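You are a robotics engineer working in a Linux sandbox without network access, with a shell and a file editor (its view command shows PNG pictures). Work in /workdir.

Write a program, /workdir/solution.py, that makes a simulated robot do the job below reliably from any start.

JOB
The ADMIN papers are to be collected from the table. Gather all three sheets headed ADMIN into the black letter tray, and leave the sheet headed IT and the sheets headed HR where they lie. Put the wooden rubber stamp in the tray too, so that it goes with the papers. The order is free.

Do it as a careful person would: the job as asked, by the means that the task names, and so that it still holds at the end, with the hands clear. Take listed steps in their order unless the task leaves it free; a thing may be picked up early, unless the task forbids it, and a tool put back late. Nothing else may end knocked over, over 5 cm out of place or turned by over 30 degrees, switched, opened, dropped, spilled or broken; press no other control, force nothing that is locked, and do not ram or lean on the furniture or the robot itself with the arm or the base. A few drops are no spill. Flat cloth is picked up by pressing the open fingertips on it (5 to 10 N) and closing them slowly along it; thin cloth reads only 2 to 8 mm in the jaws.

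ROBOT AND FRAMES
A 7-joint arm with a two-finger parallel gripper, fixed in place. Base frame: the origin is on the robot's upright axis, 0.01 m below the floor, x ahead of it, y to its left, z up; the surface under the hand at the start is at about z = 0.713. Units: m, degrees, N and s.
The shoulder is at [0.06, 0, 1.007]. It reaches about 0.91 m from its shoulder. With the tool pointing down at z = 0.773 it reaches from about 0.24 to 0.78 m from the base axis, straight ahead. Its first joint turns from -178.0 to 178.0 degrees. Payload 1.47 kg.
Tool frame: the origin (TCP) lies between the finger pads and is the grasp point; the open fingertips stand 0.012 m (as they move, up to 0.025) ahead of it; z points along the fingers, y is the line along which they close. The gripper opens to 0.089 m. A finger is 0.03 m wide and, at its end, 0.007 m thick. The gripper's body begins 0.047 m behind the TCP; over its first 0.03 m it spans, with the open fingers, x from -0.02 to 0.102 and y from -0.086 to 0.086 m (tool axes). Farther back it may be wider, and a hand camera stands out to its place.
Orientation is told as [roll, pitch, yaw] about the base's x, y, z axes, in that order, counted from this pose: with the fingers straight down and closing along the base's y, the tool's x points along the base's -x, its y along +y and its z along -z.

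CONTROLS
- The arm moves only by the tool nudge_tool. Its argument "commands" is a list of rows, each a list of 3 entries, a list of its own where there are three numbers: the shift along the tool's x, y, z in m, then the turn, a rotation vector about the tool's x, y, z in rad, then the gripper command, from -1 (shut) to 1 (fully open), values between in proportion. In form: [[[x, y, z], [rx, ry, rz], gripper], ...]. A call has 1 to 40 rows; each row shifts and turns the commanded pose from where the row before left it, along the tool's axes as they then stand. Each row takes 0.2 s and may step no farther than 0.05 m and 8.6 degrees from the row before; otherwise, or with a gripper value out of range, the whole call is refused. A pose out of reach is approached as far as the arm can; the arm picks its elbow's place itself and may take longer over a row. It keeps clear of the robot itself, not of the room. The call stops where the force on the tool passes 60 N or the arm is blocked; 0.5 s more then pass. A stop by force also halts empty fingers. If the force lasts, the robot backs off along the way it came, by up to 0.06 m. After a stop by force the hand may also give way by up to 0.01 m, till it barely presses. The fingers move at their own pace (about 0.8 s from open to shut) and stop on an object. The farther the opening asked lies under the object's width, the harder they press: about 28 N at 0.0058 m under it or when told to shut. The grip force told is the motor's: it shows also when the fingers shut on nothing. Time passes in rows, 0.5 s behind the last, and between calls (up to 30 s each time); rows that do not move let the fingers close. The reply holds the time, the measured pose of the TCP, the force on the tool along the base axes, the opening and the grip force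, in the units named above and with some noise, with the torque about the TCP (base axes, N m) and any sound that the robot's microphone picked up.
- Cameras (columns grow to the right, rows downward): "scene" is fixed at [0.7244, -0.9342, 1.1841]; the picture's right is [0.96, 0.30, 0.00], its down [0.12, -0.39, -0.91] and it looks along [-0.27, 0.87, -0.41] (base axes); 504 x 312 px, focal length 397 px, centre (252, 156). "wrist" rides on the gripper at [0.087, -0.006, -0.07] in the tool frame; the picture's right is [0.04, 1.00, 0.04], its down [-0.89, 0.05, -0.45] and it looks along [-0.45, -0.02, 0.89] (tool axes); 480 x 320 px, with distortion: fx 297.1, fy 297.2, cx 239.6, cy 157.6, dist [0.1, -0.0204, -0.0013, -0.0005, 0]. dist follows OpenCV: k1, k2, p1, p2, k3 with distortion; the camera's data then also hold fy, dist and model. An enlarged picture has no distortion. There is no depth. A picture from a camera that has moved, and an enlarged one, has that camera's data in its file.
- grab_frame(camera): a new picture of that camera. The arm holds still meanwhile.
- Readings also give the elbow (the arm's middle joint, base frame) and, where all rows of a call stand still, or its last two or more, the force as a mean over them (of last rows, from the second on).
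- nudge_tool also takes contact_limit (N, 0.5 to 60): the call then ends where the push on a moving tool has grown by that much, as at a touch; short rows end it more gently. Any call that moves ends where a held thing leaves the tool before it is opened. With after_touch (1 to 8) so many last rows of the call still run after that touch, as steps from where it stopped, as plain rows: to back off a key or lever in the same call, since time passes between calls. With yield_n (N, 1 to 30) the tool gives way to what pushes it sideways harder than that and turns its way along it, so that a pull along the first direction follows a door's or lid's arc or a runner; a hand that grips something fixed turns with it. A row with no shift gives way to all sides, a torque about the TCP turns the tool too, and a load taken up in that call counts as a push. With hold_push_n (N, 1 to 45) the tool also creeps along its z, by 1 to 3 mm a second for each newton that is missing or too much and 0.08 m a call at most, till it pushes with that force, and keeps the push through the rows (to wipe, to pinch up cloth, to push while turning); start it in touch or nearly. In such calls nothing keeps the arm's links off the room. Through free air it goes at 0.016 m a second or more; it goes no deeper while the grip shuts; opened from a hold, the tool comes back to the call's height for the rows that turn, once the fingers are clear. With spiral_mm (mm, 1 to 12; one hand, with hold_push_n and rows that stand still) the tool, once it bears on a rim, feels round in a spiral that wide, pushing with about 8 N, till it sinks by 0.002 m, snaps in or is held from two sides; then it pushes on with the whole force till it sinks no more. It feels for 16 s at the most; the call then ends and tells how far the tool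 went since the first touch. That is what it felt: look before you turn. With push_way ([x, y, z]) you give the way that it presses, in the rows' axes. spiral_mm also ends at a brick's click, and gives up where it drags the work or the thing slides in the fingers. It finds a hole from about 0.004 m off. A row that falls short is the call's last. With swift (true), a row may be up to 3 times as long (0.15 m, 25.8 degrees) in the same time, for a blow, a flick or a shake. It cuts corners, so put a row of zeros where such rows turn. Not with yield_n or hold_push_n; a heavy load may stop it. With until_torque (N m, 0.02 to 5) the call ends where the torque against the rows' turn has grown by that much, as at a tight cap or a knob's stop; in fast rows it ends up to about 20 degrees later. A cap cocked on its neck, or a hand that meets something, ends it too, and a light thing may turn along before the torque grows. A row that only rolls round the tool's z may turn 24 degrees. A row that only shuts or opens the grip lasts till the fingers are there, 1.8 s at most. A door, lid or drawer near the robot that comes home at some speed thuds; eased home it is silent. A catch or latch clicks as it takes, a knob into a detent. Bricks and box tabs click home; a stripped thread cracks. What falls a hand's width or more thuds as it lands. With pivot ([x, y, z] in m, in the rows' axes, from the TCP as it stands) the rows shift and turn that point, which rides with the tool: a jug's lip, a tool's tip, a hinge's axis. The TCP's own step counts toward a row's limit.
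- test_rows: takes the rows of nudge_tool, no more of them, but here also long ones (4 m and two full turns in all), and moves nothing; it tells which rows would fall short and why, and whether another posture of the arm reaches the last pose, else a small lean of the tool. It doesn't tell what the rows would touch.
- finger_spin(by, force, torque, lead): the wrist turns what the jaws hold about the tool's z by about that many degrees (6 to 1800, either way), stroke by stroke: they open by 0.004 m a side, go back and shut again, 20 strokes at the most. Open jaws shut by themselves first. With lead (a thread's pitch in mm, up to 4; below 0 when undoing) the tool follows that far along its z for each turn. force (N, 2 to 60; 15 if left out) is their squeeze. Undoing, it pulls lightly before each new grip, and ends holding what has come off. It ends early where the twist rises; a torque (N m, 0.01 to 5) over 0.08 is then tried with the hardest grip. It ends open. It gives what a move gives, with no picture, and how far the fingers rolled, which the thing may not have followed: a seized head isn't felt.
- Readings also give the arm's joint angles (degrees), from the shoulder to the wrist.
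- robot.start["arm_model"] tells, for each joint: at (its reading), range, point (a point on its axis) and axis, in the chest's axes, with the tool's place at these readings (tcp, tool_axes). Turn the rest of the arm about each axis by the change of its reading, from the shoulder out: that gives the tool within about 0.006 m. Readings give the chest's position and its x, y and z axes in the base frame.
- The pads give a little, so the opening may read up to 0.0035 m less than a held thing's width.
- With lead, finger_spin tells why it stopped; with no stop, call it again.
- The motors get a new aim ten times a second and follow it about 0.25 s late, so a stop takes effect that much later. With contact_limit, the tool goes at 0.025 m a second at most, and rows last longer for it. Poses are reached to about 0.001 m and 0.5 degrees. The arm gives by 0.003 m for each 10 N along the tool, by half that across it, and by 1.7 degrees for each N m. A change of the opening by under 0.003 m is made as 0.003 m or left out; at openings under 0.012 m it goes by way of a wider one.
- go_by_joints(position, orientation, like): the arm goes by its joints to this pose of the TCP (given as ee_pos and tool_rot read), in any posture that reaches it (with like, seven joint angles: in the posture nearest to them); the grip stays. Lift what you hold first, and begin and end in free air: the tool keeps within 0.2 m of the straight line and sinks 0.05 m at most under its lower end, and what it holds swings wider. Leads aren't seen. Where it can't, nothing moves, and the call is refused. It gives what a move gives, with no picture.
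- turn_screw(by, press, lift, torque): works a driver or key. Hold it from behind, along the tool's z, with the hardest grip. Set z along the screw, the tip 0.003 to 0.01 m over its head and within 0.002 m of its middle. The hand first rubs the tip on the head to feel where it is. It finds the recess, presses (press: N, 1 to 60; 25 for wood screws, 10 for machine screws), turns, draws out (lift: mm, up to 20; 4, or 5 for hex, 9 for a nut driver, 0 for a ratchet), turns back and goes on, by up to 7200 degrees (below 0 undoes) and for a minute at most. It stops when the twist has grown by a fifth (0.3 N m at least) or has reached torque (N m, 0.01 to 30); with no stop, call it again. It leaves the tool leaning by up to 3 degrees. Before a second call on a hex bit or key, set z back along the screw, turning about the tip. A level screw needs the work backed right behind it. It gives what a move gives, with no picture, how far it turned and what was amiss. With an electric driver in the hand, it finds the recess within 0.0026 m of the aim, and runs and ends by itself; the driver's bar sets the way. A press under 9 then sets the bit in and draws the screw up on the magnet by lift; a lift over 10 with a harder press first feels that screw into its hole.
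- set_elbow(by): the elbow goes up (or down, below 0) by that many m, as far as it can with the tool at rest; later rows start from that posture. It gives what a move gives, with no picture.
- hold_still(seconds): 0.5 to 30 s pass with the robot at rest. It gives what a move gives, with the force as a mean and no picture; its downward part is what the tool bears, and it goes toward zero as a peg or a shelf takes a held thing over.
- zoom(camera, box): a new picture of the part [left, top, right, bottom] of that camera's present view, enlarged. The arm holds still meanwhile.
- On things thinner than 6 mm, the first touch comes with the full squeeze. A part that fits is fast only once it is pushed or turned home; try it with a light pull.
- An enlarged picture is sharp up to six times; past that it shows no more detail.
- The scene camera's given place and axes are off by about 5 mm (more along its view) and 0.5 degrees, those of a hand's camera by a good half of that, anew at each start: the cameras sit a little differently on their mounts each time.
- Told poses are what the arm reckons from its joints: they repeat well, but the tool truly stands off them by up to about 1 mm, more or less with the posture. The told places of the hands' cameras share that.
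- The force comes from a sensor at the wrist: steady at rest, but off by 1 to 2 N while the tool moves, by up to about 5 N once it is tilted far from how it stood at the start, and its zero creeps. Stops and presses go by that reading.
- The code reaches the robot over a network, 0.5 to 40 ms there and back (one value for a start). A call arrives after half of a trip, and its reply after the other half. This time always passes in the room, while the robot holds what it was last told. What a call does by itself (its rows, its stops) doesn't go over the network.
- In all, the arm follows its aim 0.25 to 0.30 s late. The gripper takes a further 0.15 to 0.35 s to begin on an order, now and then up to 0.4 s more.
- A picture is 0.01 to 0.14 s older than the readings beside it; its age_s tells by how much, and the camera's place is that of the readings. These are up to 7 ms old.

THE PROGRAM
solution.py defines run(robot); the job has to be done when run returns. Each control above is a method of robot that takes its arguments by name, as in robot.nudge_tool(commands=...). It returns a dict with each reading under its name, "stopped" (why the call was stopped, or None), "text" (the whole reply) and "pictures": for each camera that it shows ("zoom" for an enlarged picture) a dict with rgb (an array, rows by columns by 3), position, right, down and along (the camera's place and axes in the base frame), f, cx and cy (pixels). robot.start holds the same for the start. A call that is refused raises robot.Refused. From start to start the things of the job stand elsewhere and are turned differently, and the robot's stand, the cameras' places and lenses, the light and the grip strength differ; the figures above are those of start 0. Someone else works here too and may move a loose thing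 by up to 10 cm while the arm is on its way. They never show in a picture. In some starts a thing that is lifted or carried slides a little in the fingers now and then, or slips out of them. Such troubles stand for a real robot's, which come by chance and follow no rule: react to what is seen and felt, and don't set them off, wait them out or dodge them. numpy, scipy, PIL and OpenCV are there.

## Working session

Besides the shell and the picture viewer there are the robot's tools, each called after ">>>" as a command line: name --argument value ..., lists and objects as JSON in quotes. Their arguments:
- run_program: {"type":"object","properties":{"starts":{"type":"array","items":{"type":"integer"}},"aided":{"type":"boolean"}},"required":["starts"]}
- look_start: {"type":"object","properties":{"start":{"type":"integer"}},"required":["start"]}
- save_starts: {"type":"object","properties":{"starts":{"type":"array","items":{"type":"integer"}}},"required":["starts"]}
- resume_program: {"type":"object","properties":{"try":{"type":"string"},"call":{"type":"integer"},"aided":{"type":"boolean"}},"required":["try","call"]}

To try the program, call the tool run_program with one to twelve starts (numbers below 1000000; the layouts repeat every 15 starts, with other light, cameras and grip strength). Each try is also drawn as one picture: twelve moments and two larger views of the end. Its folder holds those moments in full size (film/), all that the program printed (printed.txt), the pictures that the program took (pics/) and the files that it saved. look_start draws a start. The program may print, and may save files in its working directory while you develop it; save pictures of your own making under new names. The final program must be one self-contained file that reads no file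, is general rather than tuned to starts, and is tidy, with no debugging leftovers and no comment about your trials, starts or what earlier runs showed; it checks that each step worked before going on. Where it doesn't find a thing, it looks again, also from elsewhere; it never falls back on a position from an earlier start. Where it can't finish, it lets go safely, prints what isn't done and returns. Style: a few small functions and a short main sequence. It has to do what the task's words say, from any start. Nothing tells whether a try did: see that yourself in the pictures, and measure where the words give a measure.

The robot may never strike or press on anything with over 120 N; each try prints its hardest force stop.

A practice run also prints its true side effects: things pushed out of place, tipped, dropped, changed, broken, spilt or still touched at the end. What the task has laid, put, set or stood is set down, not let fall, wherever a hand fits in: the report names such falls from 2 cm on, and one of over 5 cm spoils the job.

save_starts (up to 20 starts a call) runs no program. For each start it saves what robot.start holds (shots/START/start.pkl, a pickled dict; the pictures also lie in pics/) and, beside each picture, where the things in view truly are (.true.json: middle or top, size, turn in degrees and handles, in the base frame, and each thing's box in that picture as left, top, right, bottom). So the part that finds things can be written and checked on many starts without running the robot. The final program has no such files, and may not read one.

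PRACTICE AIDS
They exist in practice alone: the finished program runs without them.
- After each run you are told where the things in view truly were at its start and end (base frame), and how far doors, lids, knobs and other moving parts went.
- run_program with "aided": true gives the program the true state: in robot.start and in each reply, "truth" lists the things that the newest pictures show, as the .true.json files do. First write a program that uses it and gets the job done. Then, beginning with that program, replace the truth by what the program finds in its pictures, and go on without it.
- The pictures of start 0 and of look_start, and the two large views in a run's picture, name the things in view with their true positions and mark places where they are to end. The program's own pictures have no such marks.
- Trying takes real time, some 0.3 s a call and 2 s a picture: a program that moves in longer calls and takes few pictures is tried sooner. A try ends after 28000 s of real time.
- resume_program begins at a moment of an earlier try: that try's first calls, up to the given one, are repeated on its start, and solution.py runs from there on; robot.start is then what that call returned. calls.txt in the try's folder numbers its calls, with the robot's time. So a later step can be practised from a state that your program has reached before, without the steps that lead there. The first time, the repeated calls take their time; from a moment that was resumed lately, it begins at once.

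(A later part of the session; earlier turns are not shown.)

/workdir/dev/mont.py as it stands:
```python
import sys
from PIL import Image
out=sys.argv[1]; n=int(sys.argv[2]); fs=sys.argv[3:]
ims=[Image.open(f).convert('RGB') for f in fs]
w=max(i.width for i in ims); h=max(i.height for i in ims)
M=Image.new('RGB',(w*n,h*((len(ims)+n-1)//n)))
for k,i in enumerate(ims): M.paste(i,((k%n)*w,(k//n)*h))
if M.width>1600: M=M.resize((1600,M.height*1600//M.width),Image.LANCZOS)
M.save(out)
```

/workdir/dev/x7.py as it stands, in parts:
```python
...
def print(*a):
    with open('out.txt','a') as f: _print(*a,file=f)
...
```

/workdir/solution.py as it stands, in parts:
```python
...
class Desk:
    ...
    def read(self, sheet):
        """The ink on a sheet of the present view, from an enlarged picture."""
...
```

>>> run_program --starts '[30000,30001,30002,45000,45001,45002,45003,45009,45010,45008,45013,45004]'

```text
start 30000: the program ran to its end; ended at 259 s after 132 calls; force stops 0; side effects: none; picture: runs/050_start30000/film.png
truly, at the start (base frame, m): document middle [0.459, 0.059, 0.713], its own corners [[0.419, -0.106, 0.713], [0.602, -0.033, 0.713], [0.498, 0.225, 0.715], [0.316, 0.152, 0.714]], 100% lying open; tray top [0.516, -0.28, 0.716], turned 90.0 degrees; document middle [0.544, 0.078, 0.714], its own corners [[0.505, -0.087, 0.714], [0.687, -0.013, 0.713], [0.582, 0.244, 0.714], [0.4, 0.17, 0.714]], 100% lying open; document middle [0.627, 0.098, 0.713], its own corners [[0.577, -0.065, 0.713], [0.763, -0.004, 0.718], [0.677, 0.26, 0.715], [0.49, 0.199, 0.713]], 100% lying open; rubber stamp middle [0.317, -0.114, 0.749], turned 107.0 degrees; letter tray middle [0.516, -0.28, 0.744], turned 90.0 degrees; punch lever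 middle [0.582, -0.576, 0.774], turned to -0.0 degrees (shut 0.0, open 30.0)
truly, at the end (base frame, m): document middle [0.505, -0.273, 0.72], its own corners [[0.381, -0.165, 0.717], [0.365, -0.36, 0.721], [0.634, -0.377, 0.725], [0.641, -0.182, 0.718]], 100% lying open; tray top [0.516, -0.281, 0.716], turned 90.0 degrees; document middle [0.505, -0.275, 0.718], its own corners [[0.373, -0.175, 0.717], [0.369, -0.372, 0.717], [0.638, -0.375, 0.717], [0.638, -0.178, 0.717]], 100% lying open; document middle [0.51, -0.279, 0.723], its own corners [[0.38, -0.179, 0.717], [0.38, -0.376, 0.723], [0.639, -0.378, 0.729], [0.64, -0.182, 0.718]], 98% lying open; rubber stamp middle [0.455, -0.28, 0.754], turned 94.0 degrees
truly, parts that move: punch lever turns from 0 (shut) to 30 (open) degrees: -0 at the start, -0 to -0 on the way, -0 at the end; black clip jaw turns from 0 (shut) to 30 (open) degrees: -0 at the start, -0 to -0 on the way, -0 at the end

start 30001: the program ran to its end; ended at 263 s after 130 calls; force stops 0; side effects: none; picture: runs/050_start30001/film.png
truly, at the start (base frame, m): document middle [0.447, -0.022, 0.772], its own corners [[0.401, -0.203, 0.772], [0.602, -0.125, 0.772], [0.492, 0.159, 0.775], [0.291, 0.081, 0.773]], 100% lying open; tray top [0.56, -0.484, 0.776], turned -173.0 degrees; document middle [0.54, -0.002, 0.773], its own corners [[0.495, -0.183, 0.773], [0.696, -0.105, 0.772], [0.585, 0.179, 0.773], [0.384, 0.101, 0.773]], 100% lying open; document middle [0.631, 0.018, 0.772], its own corners [[0.574, -0.16, 0.772], [0.78, -0.094, 0.778], [0.688, 0.196, 0.775], [0.483, 0.131, 0.772]], 100% lying open; rubber stamp middle [0.352, -0.31, 0.812], turned 94.0 degrees; letter tray middle [0.56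, -0.484, 0.807], turned -173.0 degrees
truly, at the end (base frame, m): document middle [0.569, -0.49, 0.778], its own corners [[0.477, -0.646, 0.776], [0.691, -0.624, 0.781], [0.661, -0.333, 0.782], [0.447, -0.355, 0.778]], 100% lying open; tray top [0.56, -0.484, 0.776], turned -173.0 degrees; document middle [0.57, -0.489, 0.778], its own corners [[0.481, -0.648, 0.776], [0.695, -0.622, 0.776], [0.659, -0.33, 0.776], [0.445, -0.357, 0.776]], 100% lying open; document middle [0.562, -0.492, 0.78], its own corners [[0.469, -0.648, 0.777], [0.683, -0.625, 0.783], [0.654, -0.336, 0.782], [0.44, -0.358, 0.778]], 100% lying open; rubber stamp middle [0.552, -0.422, 0.817], turned 102.0 degrees
truly, parts that move: punch lever turns from 0 (shut) to 30 (open) degrees: -0 at the start, -0 to -0 on the way, -0 at the end; clear key slides from 0 (shut) to 2 (open) mm: -0 at the start, -0 to -0 on the way, -0 at the end; one key slides from 0 (shut) to 2 (open) mm: -0 at the start, -0 to -0 on the way, -0 at the end; zero key slides from 0 (shut) to 2 (open) mm: -0 at the start, -0 to -0 on the way, -0 at the end; four key slides from 0 (shut) to 2 (open) mm: -0 at the start, -0 to -0 on the way, -0 at the end; black clip jaw turns from 0 (shut) to 30 (open) degrees: -0 at the start, -0 to -0 on the way, -0 at the end; two key slides from 0 (shut) to 2 (open) mm: -0 at the start, -0 to -0 on the way, -0 at the end; equals key slides from 0 (shut) to 2 (open) mm: -0 at the start, -0 to -0 on the way, -0 at the end

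start 30002: the program ran to its end; ended at 255 s after 130 calls; force stops 0; side effects: none; picture: runs/050_start30002/film.png
truly, at the start (base frame, m): document middle [0.489, 0.005, 0.796], its own corners [[0.436, -0.18, 0.796], [0.645, -0.107, 0.796], [0.543, 0.189, 0.798], [0.334, 0.117, 0.797]], 100% lying open; tray top [0.607, -0.41, 0.8], turned -94.0 degrees; document middle [0.586, 0.022, 0.797], its own corners [[0.533, -0.163, 0.797], [0.742, -0.09, 0.796], [0.639, 0.206, 0.797], [0.43, 0.133, 0.797]], 100% lying open; document middle [0.681, 0.039, 0.796], its own corners [[0.615, -0.141, 0.796], [0.829, -0.083, 0.802], [0.746, 0.219, 0.799], [0.533, 0.161, 0.796]], 100% lying open; rubber stamp middle [0.311, -0.528, 0.837], turned -175.0 degrees
truly, at the end (base frame, m): document middle [0.616, -0.411, 0.804], its own corners [[0.475, -0.286, 0.801], [0.456, -0.507, 0.804], [0.756, -0.535, 0.81], [0.776, -0.315, 0.801]], 100% lying open; tray top [0.607, -0.41, 0.8], turned -94.0 degrees; document middle [0.617, -0.412, 0.802], its own corners [[0.477, -0.288, 0.801], [0.458, -0.508, 0.8], [0.758, -0.537, 0.803], [0.777, -0.316, 0.8]], 100% lying open; document middle [0.617, -0.41, 0.806], its own corners [[0.475, -0.289, 0.801], [0.463, -0.51, 0.807], [0.76, -0.53, 0.808], [0.773, -0.309, 0.802]], 100% lying open; rubber stamp middle [0.547, -0.406, 0.842], turned -152.0 degrees
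truly, parts that move: punch lever turns from 0 (shut) to 30 (open) degrees: -0 at the start, -0 to -0 on the way, -0 at the end; black clip jaw turns from 0 (shut) to 30 (open) degrees: -0 at the start, -0 to -0 on the way, -0 at the end

start 45000: the program ran to its end; ended at 263 s after 130 calls; force stops 0; side effects: none; picture: runs/050_start45000/film.png
truly, at the start (base frame, m): document middle [0.459, 0.059, 0.713], its own corners [[0.419, -0.106, 0.713], [0.602, -0.033, 0.713], [0.498, 0.225, 0.715], [0.316, 0.152, 0.714]], 100% lying open; tray top [0.516, -0.28, 0.716], turned 90.0 degrees; document middle [0.544, 0.078, 0.714], its own corners [[0.505, -0.087, 0.714], [0.687, -0.013, 0.713], [0.582, 0.244, 0.714], [0.4, 0.17, 0.714]], 100% lying open; document middle [0.627, 0.098, 0.713], its own corners [[0.577, -0.065, 0.713], [0.763, -0.004, 0.718], [0.677, 0.26, 0.715], [0.49, 0.199, 0.713]], 100% lying open; rubber stamp middle [0.317, -0.114, 0.749], turned 107.0 degrees
truly, at the end (base frame, m): document middle [0.514, -0.278, 0.722], its own corners [[0.383, -0.178, 0.718], [0.384, -0.375, 0.72], [0.643, -0.378, 0.726], [0.646, -0.182, 0.718]], 99% lying open; tray top [0.516, -0.28, 0.716], turned 90.0 degrees; document middle [0.515, -0.273, 0.719], its own corners [[0.382, -0.175, 0.718], [0.383, -0.372, 0.717], [0.651, -0.37, 0.719], [0.646, -0.173, 0.717]], 100% lying open; document middle [0.509, -0.278, 0.727], its own corners [[0.381, -0.181, 0.718], [0.383, -0.377, 0.724], [0.641, -0.374, 0.725], [0.634, -0.178, 0.718]], 94% lying open; rubber stamp middle [0.454, -0.28, 0.754], turned 95.0 degrees
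truly, parts that move: punch lever turns from 0 (shut) to 30 (open) degrees: -0 at the start, -0 to -0 on the way, -0 at the end; black clip jaw turns from 0 (shut) to 30 (open) degrees: -0 at the start, -0 to -0 on the way, -0 at the end

start 45001: the program ran to its end; ended at 261 s after 130 calls; force stops 0; side effects: none; picture: runs/050_start45001/film.png
truly, at the start (base frame, m): document middle [0.447, -0.022, 0.772], its own corners [[0.401, -0.203, 0.772], [0.602, -0.125, 0.772], [0.492, 0.159, 0.775], [0.291, 0.081, 0.773]], 100% lying open; tray top [0.56, -0.484, 0.776], turned -173.0 degrees; document middle [0.54, -0.002, 0.773], its own corners [[0.495, -0.183, 0.773], [0.696, -0.105, 0.772], [0.585, 0.179, 0.773], [0.384, 0.101, 0.773]], 100% lying open; document middle [0.631, 0.018, 0.772], its own corners [[0.574, -0.16, 0.772], [0.78, -0.094, 0.778], [0.688, 0.196, 0.775], [0.483, 0.131, 0.772]], 100% lying open; rubber stamp middle [0.352, -0.31, 0.812], turned 94.0 degrees
truly, at the end (base frame, m): document middle [0.56, -0.495, 0.779], its own corners [[0.468, -0.653, 0.776], [0.682, -0.628, 0.78], [0.653, -0.34, 0.782], [0.439, -0.359, 0.778]], 100% lying open; tray top [0.56, -0.484, 0.776], turned -173.0 degrees; document middle [0.563, -0.493, 0.777], its own corners [[0.473, -0.652, 0.776], [0.687, -0.626, 0.776], [0.653, -0.334, 0.776], [0.438, -0.36, 0.776]], 100% lying open; document middle [0.559, -0.497, 0.78], its own corners [[0.465, -0.651, 0.777], [0.679, -0.631, 0.783], [0.654, -0.343, 0.782], [0.44, -0.362, 0.778]], 100% lying open; rubber stamp middle [0.552, -0.423, 0.817], turned 100.0 degrees
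truly, parts that move: punch lever turns from 0 (shut) to 30 (open) degrees: -0 at the start, -0 to -0 on the way, -0 at the end; clear key slides from 0 (shut) to 2 (open) mm: -0 at the start, -0 to -0 on the way, -0 at the end; one key slides from 0 (shut) to 2 (open) mm: -0 at the start, -0 to -0 on the way, -0 at the end; zero key slides from 0 (shut) to 2 (open) mm: -0 at the start, -0 to -0 on the way, -0 at the end; four key slides from 0 (shut) to 2 (open) mm: -0 at the start, -0 to -0 on the way, -0 at the end; black clip jaw turns from 0 (shut) to 30 (open) degrees: -0 at the start, -0 to -0 on the way, -0 at the end; two key slides from 0 (shut) to 2 (open) mm: -0 at the start, -0 to -0 on the way, -0 at the end; equals key slides from 0 (shut) to 2 (open) mm: -0 at the start, -0 to -0 on the way, -0 at the end

start 45002: the program ran to its end; ended at 262 s after 130 calls; force stops 0; side effects: none; picture: runs/050_start45002/film.png
truly, at the start (base frame, m): document middle [0.489, 0.005, 0.796], its own corners [[0.436, -0.18, 0.796], [0.645, -0.107, 0.796], [0.543, 0.189, 0.798], [0.334, 0.117, 0.797]], 100% lying open; tray top [0.607, -0.41, 0.8], turned -94.0 degrees; document middle [0.586, 0.022, 0.797], its own corners [[0.533, -0.163, 0.797], [0.742, -0.09, 0.796], [0.639, 0.206, 0.797], [0.43, 0.133, 0.797]], 100% lying open; document middle [0.681, 0.039, 0.796], its own corners [[0.615, -0.141, 0.796], [0.829, -0.083, 0.802], [0.746, 0.219, 0.799], [0.533, 0.161, 0.796]], 100% lying open; rubber stamp middle [0.311, -0.528, 0.837], turned -175.0 degrees; letter tray middle [0.607, -0.41, 0.828], turned -94.0 degrees
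truly, at the end (base frame, m): document middle [0.616, -0.41, 0.804], its own corners [[0.471, -0.288, 0.802], [0.459, -0.509, 0.804], [0.755, -0.532, 0.813], [0.776, -0.313, 0.801]], 100% lying open; tray top [0.607, -0.41, 0.8], turned -94.0 degrees; document middle [0.617, -0.405, 0.803], its own corners [[0.472, -0.284, 0.802], [0.459, -0.506, 0.8], [0.762, -0.525, 0.805], [0.774, -0.304, 0.8]], 100% lying open; document middle [0.616, -0.409, 0.806], its own corners [[0.475, -0.287, 0.803], [0.46, -0.507, 0.807], [0.758, -0.531, 0.813], [0.774, -0.311, 0.802]], 100% lying open; rubber stamp middle [0.547, -0.405, 0.842], turned -151.0 degrees
truly, parts that move: punch lever turns from 0 (shut) to 30 (open) degrees: -0 at the start, -0 to -0 on the way, -0 at the end; clear key slides from 0 (shut) to 2 (open) mm: -0 at the start, -0 to -0 on the way, -0 at the end; silver clip jaw turns from 0 (shut) to 30 (open) degrees: -0 at the start, -0 to -0 on the way, -0 at the end; black clip jaw turns from 0 (shut) to 30 (open) degrees: -0 at the start, -0 to -0 on the way, -0 at the end; one key slides from 0 (shut) to 2 (open) mm: -0 at the start, -0 to -0 on the way, -0 at the end; zero key slides from 0 (shut) to 2 (open) mm: -0 at the start, -0 to -0 on the way, -0 at the end; four key slides from 0 (shut) to 2 (open) mm: -0 at the start, -0 to -0 on the way, -0 at the end

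start 45003: the program ran to its end; ended at 260 s after 131 calls; force stops 0; side effects: none; picture: runs/050_start45003/film.png
truly, at the start (base frame, m): document middle [0.436, 0.039, 0.704], its own corners [[0.409, -0.127, 0.704], [0.584, -0.042, 0.704], [0.463, 0.206, 0.706], [0.288, 0.121, 0.704]], 100% lying open; tray top [0.674, -0.284, 0.707], turned -175.0 degrees; document middle [0.519, 0.064, 0.705], its own corners [[0.492, -0.103, 0.705], [0.667, -0.016, 0.704], [0.545, 0.231, 0.704], [0.37, 0.145, 0.705]], 100% lying open; document middle [0.6, 0.09, 0.704], its own corners [[0.562, -0.075, 0.703], [0.742, -0.001, 0.709], [0.638, 0.254, 0.706], [0.457, 0.18, 0.704]], 100% lying open; rubber stamp middle [0.417, -0.34, 0.74], turned -128.0 degrees
truly, at the end (base frame, m): document middle [0.673, -0.292, 0.711], its own corners [[0.579, -0.426, 0.708], [0.774, -0.42, 0.711], [0.763, -0.155, 0.713], [0.569, -0.167, 0.709]], 100% lying open; tray top [0.674, -0.284, 0.707], turned -175.0 degrees; document middle [0.679, -0.292, 0.709], its own corners [[0.591, -0.432, 0.708], [0.786, -0.417, 0.708], [0.766, -0.152, 0.708], [0.571, -0.169, 0.708]], 99% lying open; document middle [0.674, -0.291, 0.713], its own corners [[0.583, -0.425, 0.708], [0.778, -0.415, 0.714], [0.764, -0.156, 0.714], [0.569, -0.169, 0.71]], 97% lying open; rubber stamp middle [0.668, -0.224, 0.745], turned -109.0 degrees
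truly, parts that move: black clip jaw turns from 0 (shut) to 30 (open) degrees: -0 at the start, -0 to -0 on the way, -0 at the end; punch lever turns from 0 (shut) to 30 (open) degrees: -0 at the start, -0 to -0 on the way, -0 at the end; silver clip jaw turns from 0 (shut) to 30 (open) degrees: -0 at the start, -0 to -0 on the way, -0 at the end; ink pad lid turns from 0 (shut) to 180 (open) degrees: -0 at the start, -0 to -0 on the way, -0 at the end

start 45009: the program ran to its end; ended at 253 s after 131 calls; force stops 0; side effects: none; picture: runs/050_start45009/film.png
truly, at the start (base frame, m): document middle [0.334, 0.375, 0.774], its own corners [[0.427, 0.213, 0.774], [0.518, 0.409, 0.775], [0.241, 0.537, 0.777], [0.151, 0.341, 0.775]], 100% lying open; tray top [0.681, 0.112, 0.778], turned 53.0 degrees; document middle [0.387, 0.454, 0.775], its own corners [[0.481, 0.293, 0.776], [0.571, 0.489, 0.775], [0.294, 0.616, 0.775], [0.204, 0.42, 0.775]], 100% lying open; document middle [0.439, 0.532, 0.774], its own corners [[0.522, 0.365, 0.774], [0.624, 0.554, 0.78], [0.356, 0.7, 0.777], [0.254, 0.51, 0.774]], 100% lying open; rubber stamp middle [0.507, -0.104, 0.814], turned 139.0 degrees; letter tray middle [0.681, 0.112, 0.807], turned 53.0 degrees
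truly, at the end (base frame, m): document middle [0.682, 0.109, 0.78], its own corners [[0.731, -0.067, 0.779], [0.863, 0.103, 0.782], [0.635, 0.284, 0.784], [0.501, 0.115, 0.78]], 100% lying open; tray top [0.681, 0.112, 0.778], turned 53.0 degrees; document middle [0.679, 0.109, 0.779], its own corners [[0.735, -0.065, 0.778], [0.861, 0.109, 0.778], [0.622, 0.283, 0.778], [0.496, 0.108, 0.778]], 100% lying open; document middle [0.682, 0.11, 0.782], its own corners [[0.724, -0.066, 0.779], [0.862, 0.1, 0.785], [0.636, 0.285, 0.784], [0.502, 0.117, 0.78]], 100% lying open; rubber stamp middle [0.631, 0.148, 0.819], turned 168.0 degrees
truly, parts that move: punch lever turns from 0 (shut) to 30 (open) degrees: -0 at the start, -0 to -0 on the way, -0 at the end

start 45010: the program ran to its end; ended at 253 s after 130 calls; force stops 0; side effects: none; picture: runs/050_start45010/film.png
truly, at the start (base frame, m): document middle [0.367, -0.297, 0.813], its own corners [[0.208, -0.411, 0.813], [0.422, -0.485, 0.813], [0.526, -0.183, 0.815], [0.312, -0.109, 0.813]], 100% lying open; tray top [0.204, -0.737, 0.817], turned 131.0 degrees; document middle [0.455, -0.344, 0.814], its own corners [[0.297, -0.459, 0.814], [0.511, -0.532, 0.813], [0.614, -0.229, 0.813], [0.4, -0.157, 0.813]], 100% lying open; document middle [0.542, -0.39, 0.813], its own corners [[0.376, -0.493, 0.813], [0.585, -0.58, 0.819], [0.708, -0.286, 0.816], [0.5, -0.199, 0.813]], 100% lying open; rubber stamp middle [0.08, -0.508, 0.854], turned 69.0 degrees; letter tray middle [0.204, -0.737, 0.85], turned 131.0 degrees
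truly, at the end (base frame, m): document middle [0.223, -0.752, 0.822], its own corners [[0.034, -0.774, 0.819], [0.184, -0.941, 0.829], [0.413, -0.721, 0.831], [0.252, -0.564, 0.819]], 100% lying open; tray top [0.204, -0.737, 0.817], turned 131.0 degrees; document middle [0.221, -0.753, 0.818], its own corners [[0.03, -0.773, 0.819], [0.18, -0.941, 0.817], [0.412, -0.73, 0.817], [0.258, -0.565, 0.817]], 100% lying open; document middle [0.199, -0.74, 0.824], its own corners [[0.01, -0.744, 0.819], [0.148, -0.922, 0.826], [0.388, -0.733, 0.832], [0.246, -0.558, 0.82]], 100% lying open; rubber stamp middle [0.252, -0.7, 0.861], turned 84.0 degrees
truly, parts that move: punch lever turns from 0 (shut) to 30 (open) degrees: -0 at the start, -0 to -0 on the way, -0 at the end; black clip jaw turns from 0 (shut) to 30 (open) degrees: -0 at the start, -0 to -0 on the way, -0 at the end; clear key slides from 0 (shut) to 2 (open) mm: -0 at the start, -0 to -0 on the way, -0 at the end; one key slides from 0 (shut) to 2 (open) mm: -0 at the start, -0 to -0 on the way, -0 at the end; four key slides from 0 (shut) to 2 (open) mm: -0 at the start, -0 to -0 on the way, -0 at the end; zero key slides from 0 (shut) to 2 (open) mm: -0 at the start, -0 to -0 on the way, -0 at the end; two key slides from 0 (shut) to 2 (open) mm: -0 at the start, -0 to -0 on the way, -0 at the end; seven key slides from 0 (shut) to 2 (open) mm: -0 at the start, -0 to -0 on the way, -0 at the end

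start 45008: the program ran to its end; ended at 266 s after 132 calls; force stops 0; side effects: none; picture: runs/050_start45008/film.png
truly, at the start (base frame, m): document middle [0.463, 0.016, 0.73], its own corners [[0.433, -0.158, 0.73], [0.617, -0.07, 0.731], [0.492, 0.19, 0.732], [0.308, 0.102, 0.731]], 100% lying open; tray top [0.692, -0.299, 0.734], turned -173.0 degrees; document middle [0.549, 0.042, 0.731], its own corners [[0.52, -0.132, 0.732], [0.703, -0.043, 0.731], [0.578, 0.216, 0.731], [0.395, 0.127, 0.731]], 100% lying open; document middle [0.634, 0.068, 0.73], its own corners [[0.593, -0.104, 0.73], [0.782, -0.028, 0.736], [0.674, 0.239, 0.733], [0.485, 0.163, 0.73]], 100% lying open; rubber stamp middle [0.408, -0.289, 0.768], turned -131.0 degrees
truly, at the end (base frame, m): document middle [0.691, -0.304, 0.737], its own corners [[0.601, -0.45, 0.734], [0.804, -0.432, 0.738], [0.78, -0.158, 0.739], [0.577, -0.176, 0.736]], 100% lying open; tray top [0.692, -0.299, 0.734], turned -173.0 degrees; document middle [0.686, -0.308, 0.735], its own corners [[0.598, -0.456, 0.734], [0.801, -0.437, 0.734], [0.775, -0.159, 0.734], [0.572, -0.18, 0.734]], 100% lying open; document middle [0.693, -0.304, 0.738], its own corners [[0.602, -0.447, 0.735], [0.804, -0.432, 0.741], [0.783, -0.159, 0.74], [0.581, -0.177, 0.736]], 94% lying open; rubber stamp middle [0.685, -0.239, 0.773], turned -111.0 degrees
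truly, parts that move: black clip jaw turns from 0 (shut) to 30 (open) degrees: -0 at the start, -0 to -0 on the way, -0 at the end; clear key slides from 0 (shut) to 2 (open) mm: -0 at the start, -0 to -0 on the way, -0 at the end; one key slides from 0 (shut) to 2 (open) mm: -0 at the start, -0 to -0 on the way, -0 at the end; zero key slides from 0 (shut) to 2 (open) mm: -0 at the start, -0 to -0 on the way, -0 at the end; silver clip jaw turns from 0 (shut) to 30 (open) degrees: -0 at the start, -0 to -0 on the way, -0 at the end; punch lever turns from 0 (shut) to 30 (open) degrees: -0 at the start, -0 to -0 on the way, -0 at the end

start 45013: the program ran to its end; ended at 261 s after 130 calls; force stops 0; side effects: none; picture: runs/050_start45013/film.png
truly, at the start (base frame, m): document middle [0.428, 0.073, 0.801], its own corners [[0.388, -0.117, 0.801], [0.594, -0.028, 0.802], [0.468, 0.264, 0.804], [0.262, 0.174, 0.802]], 100% lying open; tray top [0.571, -0.339, 0.805], turned -150.0 degrees; document middle [0.525, 0.098, 0.802], its own corners [[0.485, -0.093, 0.803], [0.691, -0.003, 0.802], [0.564, 0.288, 0.802], [0.358, 0.199, 0.802]], 100% lying open; document middle [0.619, 0.123, 0.801], its own corners [[0.567, -0.065, 0.801], [0.778, 0.011, 0.807], [0.671, 0.31, 0.804], [0.46, 0.235, 0.801]], 100% lying open; rubber stamp middle [0.319, -0.501, 0.842], turned 77.0 degrees
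truly, at the end (base frame, m): document middle [0.576, -0.346, 0.808], its own corners [[0.547, -0.533, 0.806], [0.746, -0.429, 0.81], [0.605, -0.159, 0.811], [0.407, -0.264, 0.807]], 100% lying open; tray top [0.571, -0.339, 0.805], turned -150.0 degrees; document middle [0.572, -0.342, 0.807], its own corners [[0.547, -0.531, 0.805], [0.745, -0.423, 0.805], [0.595, -0.152, 0.806], [0.399, -0.262, 0.805]], 100% lying open; document middle [0.574, -0.346, 0.809], its own corners [[0.543, -0.532, 0.806], [0.743, -0.43, 0.813], [0.603, -0.159, 0.812], [0.405, -0.265, 0.808]], 100% lying open; rubber stamp middle [0.541, -0.286, 0.848], turned 110.0 degrees
truly, parts that move: punch lever turns from 0 (shut) to 30 (open) degrees: -0 at the start, -0 to -0 on the way, -0 at the end; black clip jaw turns from 0 (shut) to 30 (open) degrees: -0 at the start, -0 to -0 on the way, -0 at the end; silver clip jaw turns from 0 (shut) to 30 (open) degrees: -0 at the start, -0 to -0 on the way, -0 at the end; punch pins slides from 0 (shut) to 9 (open) mm: -0 at the start, -0 to -0 on the way, -0 at the end

start 45004: the program ran to its end; ended at 263 s after 131 calls; force stops 0; side effects: none; picture: runs/050_start45004/film.png
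truly, at the start (base frame, m): document middle [0.479, 0.008, 0.779], its own corners [[0.45, -0.181, 0.778], [0.647, -0.082, 0.779], [0.507, 0.196, 0.781], [0.31, 0.098, 0.779]], 100% lying open; tray top [0.721, -0.322, 0.782], turned -85.0 degrees; document middle [0.572, 0.037, 0.779], its own corners [[0.544, -0.152, 0.78], [0.741, -0.052, 0.779], [0.6, 0.226, 0.779], [0.403, 0.126, 0.779]], 100% lying open; document middle [0.663, 0.067, 0.779], its own corners [[0.623, -0.12, 0.778], [0.825, -0.033, 0.784], [0.704, 0.253, 0.781], [0.501, 0.167, 0.779]], 100% lying open; rubber stamp middle [0.471, -0.414, 0.819], turned 141.0 degrees; lid middle [0.325, -0.403, 1.005], turned -2.0 degrees
truly, at the end (base frame, m): document middle [0.727, -0.322, 0.786], its own corners [[0.575, -0.215, 0.783], [0.581, -0.435, 0.788], [0.88, -0.429, 0.789], [0.874, -0.209, 0.784]], 100% lying open; tray top [0.721, -0.322, 0.782], turned -85.0 degrees; document middle [0.728, -0.327, 0.785], its own corners [[0.574, -0.224, 0.783], [0.584, -0.444, 0.783], [0.885, -0.429, 0.783], [0.87, -0.209, 0.783]], 100% lying open; document middle [0.735, -0.32, 0.79], its own corners [[0.588, -0.21, 0.784], [0.595, -0.43, 0.789], [0.877, -0.432, 0.789], [0.881, -0.212, 0.784]], 97% lying open; rubber stamp middle [0.66, -0.331, 0.825], turned 157.0 degrees; lid middle [0.325, -0.403, 1.005], turned -2.0 degrees
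truly, parts that move: clear key slides from 0 (shut) to 2 (open) mm: -0 at the start, -0 to -0 on the way, -0 at the end; silver clip jaw turns from 0 (shut) to 30 (open) degrees: -0 at the start, -0 to -0 on the way, -0 at the end; punch lever turns from 0 (shut) to 30 (open) degrees: -0 at the start, -0 to -0 on the way, -0 at the end; ink pad lid turns from 0 (shut) to 180 (open) degrees: -0 at the start, -0 to -0 on the way, -0 at the end
```

```bash
cd /workdir; cmp solution.py dev/main_049.py && echo same; for d in runs/050_*; do echo "$d: [$(cat $d/printed.txt 2>/dev/null | tr '\n' ' ')]"; done; ls runs/050_start45004; python dev/mont.py v/b.png 4 $(for d in runs/050_*; do ls $d/pics/*wrist.png | tail -1; done); python dev/mont.py v/a.png 3 runs/049_start10008/pics/{154,171,173}_wrist.png
```

```text
same
runs/050_start30000: []
runs/050_start30001: []
runs/050_start30002: []
runs/050_start45000: []
runs/050_start45001: []
runs/050_start45002: []
runs/050_start45003: []
runs/050_start45004: []
runs/050_start45008: []
runs/050_start45009: []
runs/050_start45010: []
runs/050_start45013: []
calls.txt
film
film.png
pics
printed.txt
solution.py
```

View /workdir/v/b.png

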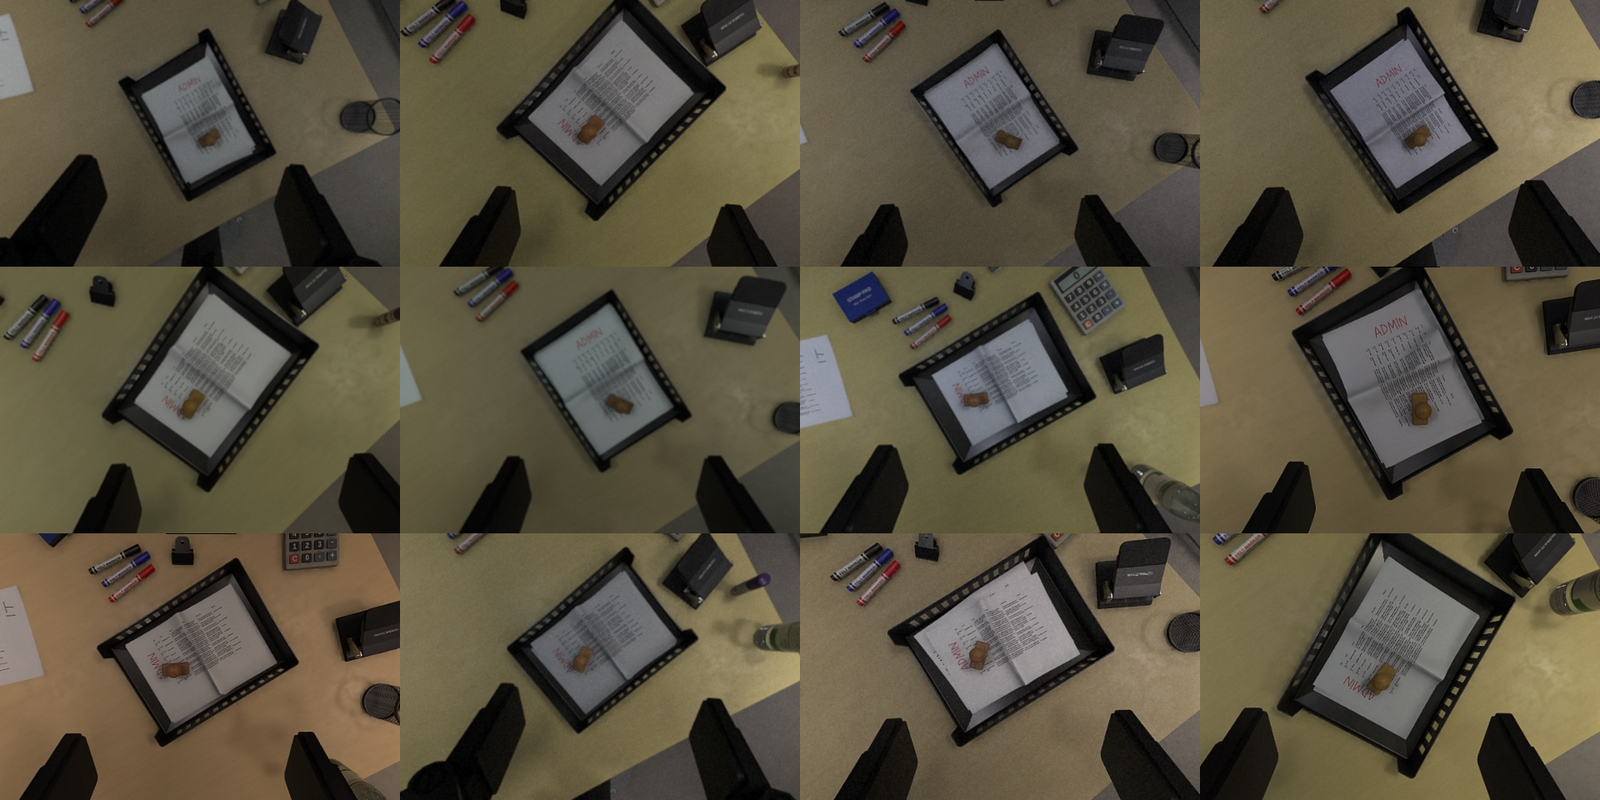

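View /workdir/v/a.png

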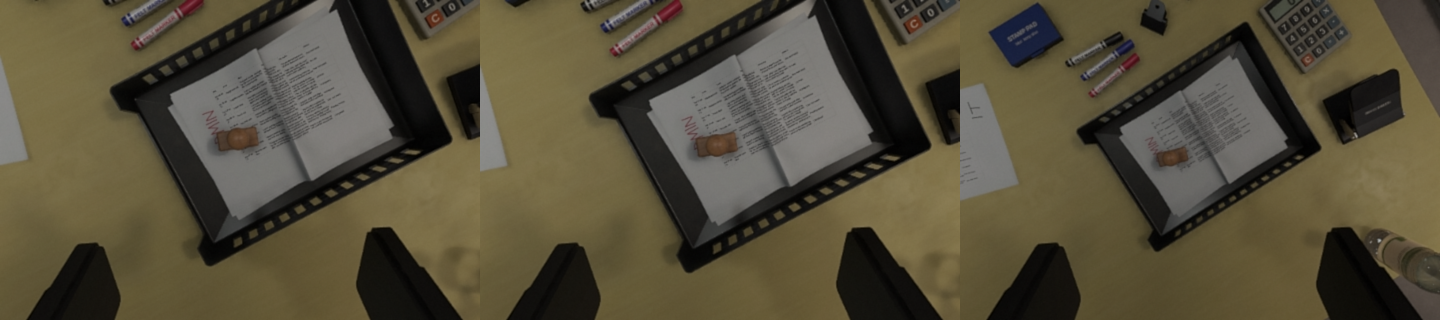

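```bash
cd /workdir && cmp solution.py runs/050_start45004/solution.py && cmp solution.py runs/049_start10008/solution.py && echo "final file = the one tried"; grep -nE "truth|open\(|pickle|imwrite|imread|\.save|TODO|_log|start [0-9]" solution.py; grep -n "^import\|^from\|print(" solution.py; python - <<'EOF'
import ast,re
s=open('solution.py').read(); t=ast.parse(s)
names={n.name for n in ast.walk(t) if isinstance(n,(ast.FunctionDef,ast.ClassDef))}|{n.id for b in t.body if isinstance(b,ast.Assign) for x in b.targets for n in ast.walk(x) if isinstance(n,ast.Name)}
print('unused:',[n for n in names if len(re.findall(r'\b'+n+r'\b',s))<2 and n!='run'])
EOF
```

```text
final file = the one tried
6:from itertools import cycle, product
7:from typing import Callable, NamedTuple
9:import cv2
10:import numpy as np
11:from scipy import ndimage
12:from scipy.optimize import least_squares
13:from scipy.spatial.transform import Rotation
818:            print(f"Setback: {setback}.")
826:        print("Not done: the papers were not found, so nothing is in the tray.")
830:            print(f"Not done: {SHEET_COUNT - filed} of the ADMIN sheets.")
833:        print("Not done: the rubber stamp.")
835:        print("Not done: the sheets do not lie wholly within the tray.")
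unused: []
```

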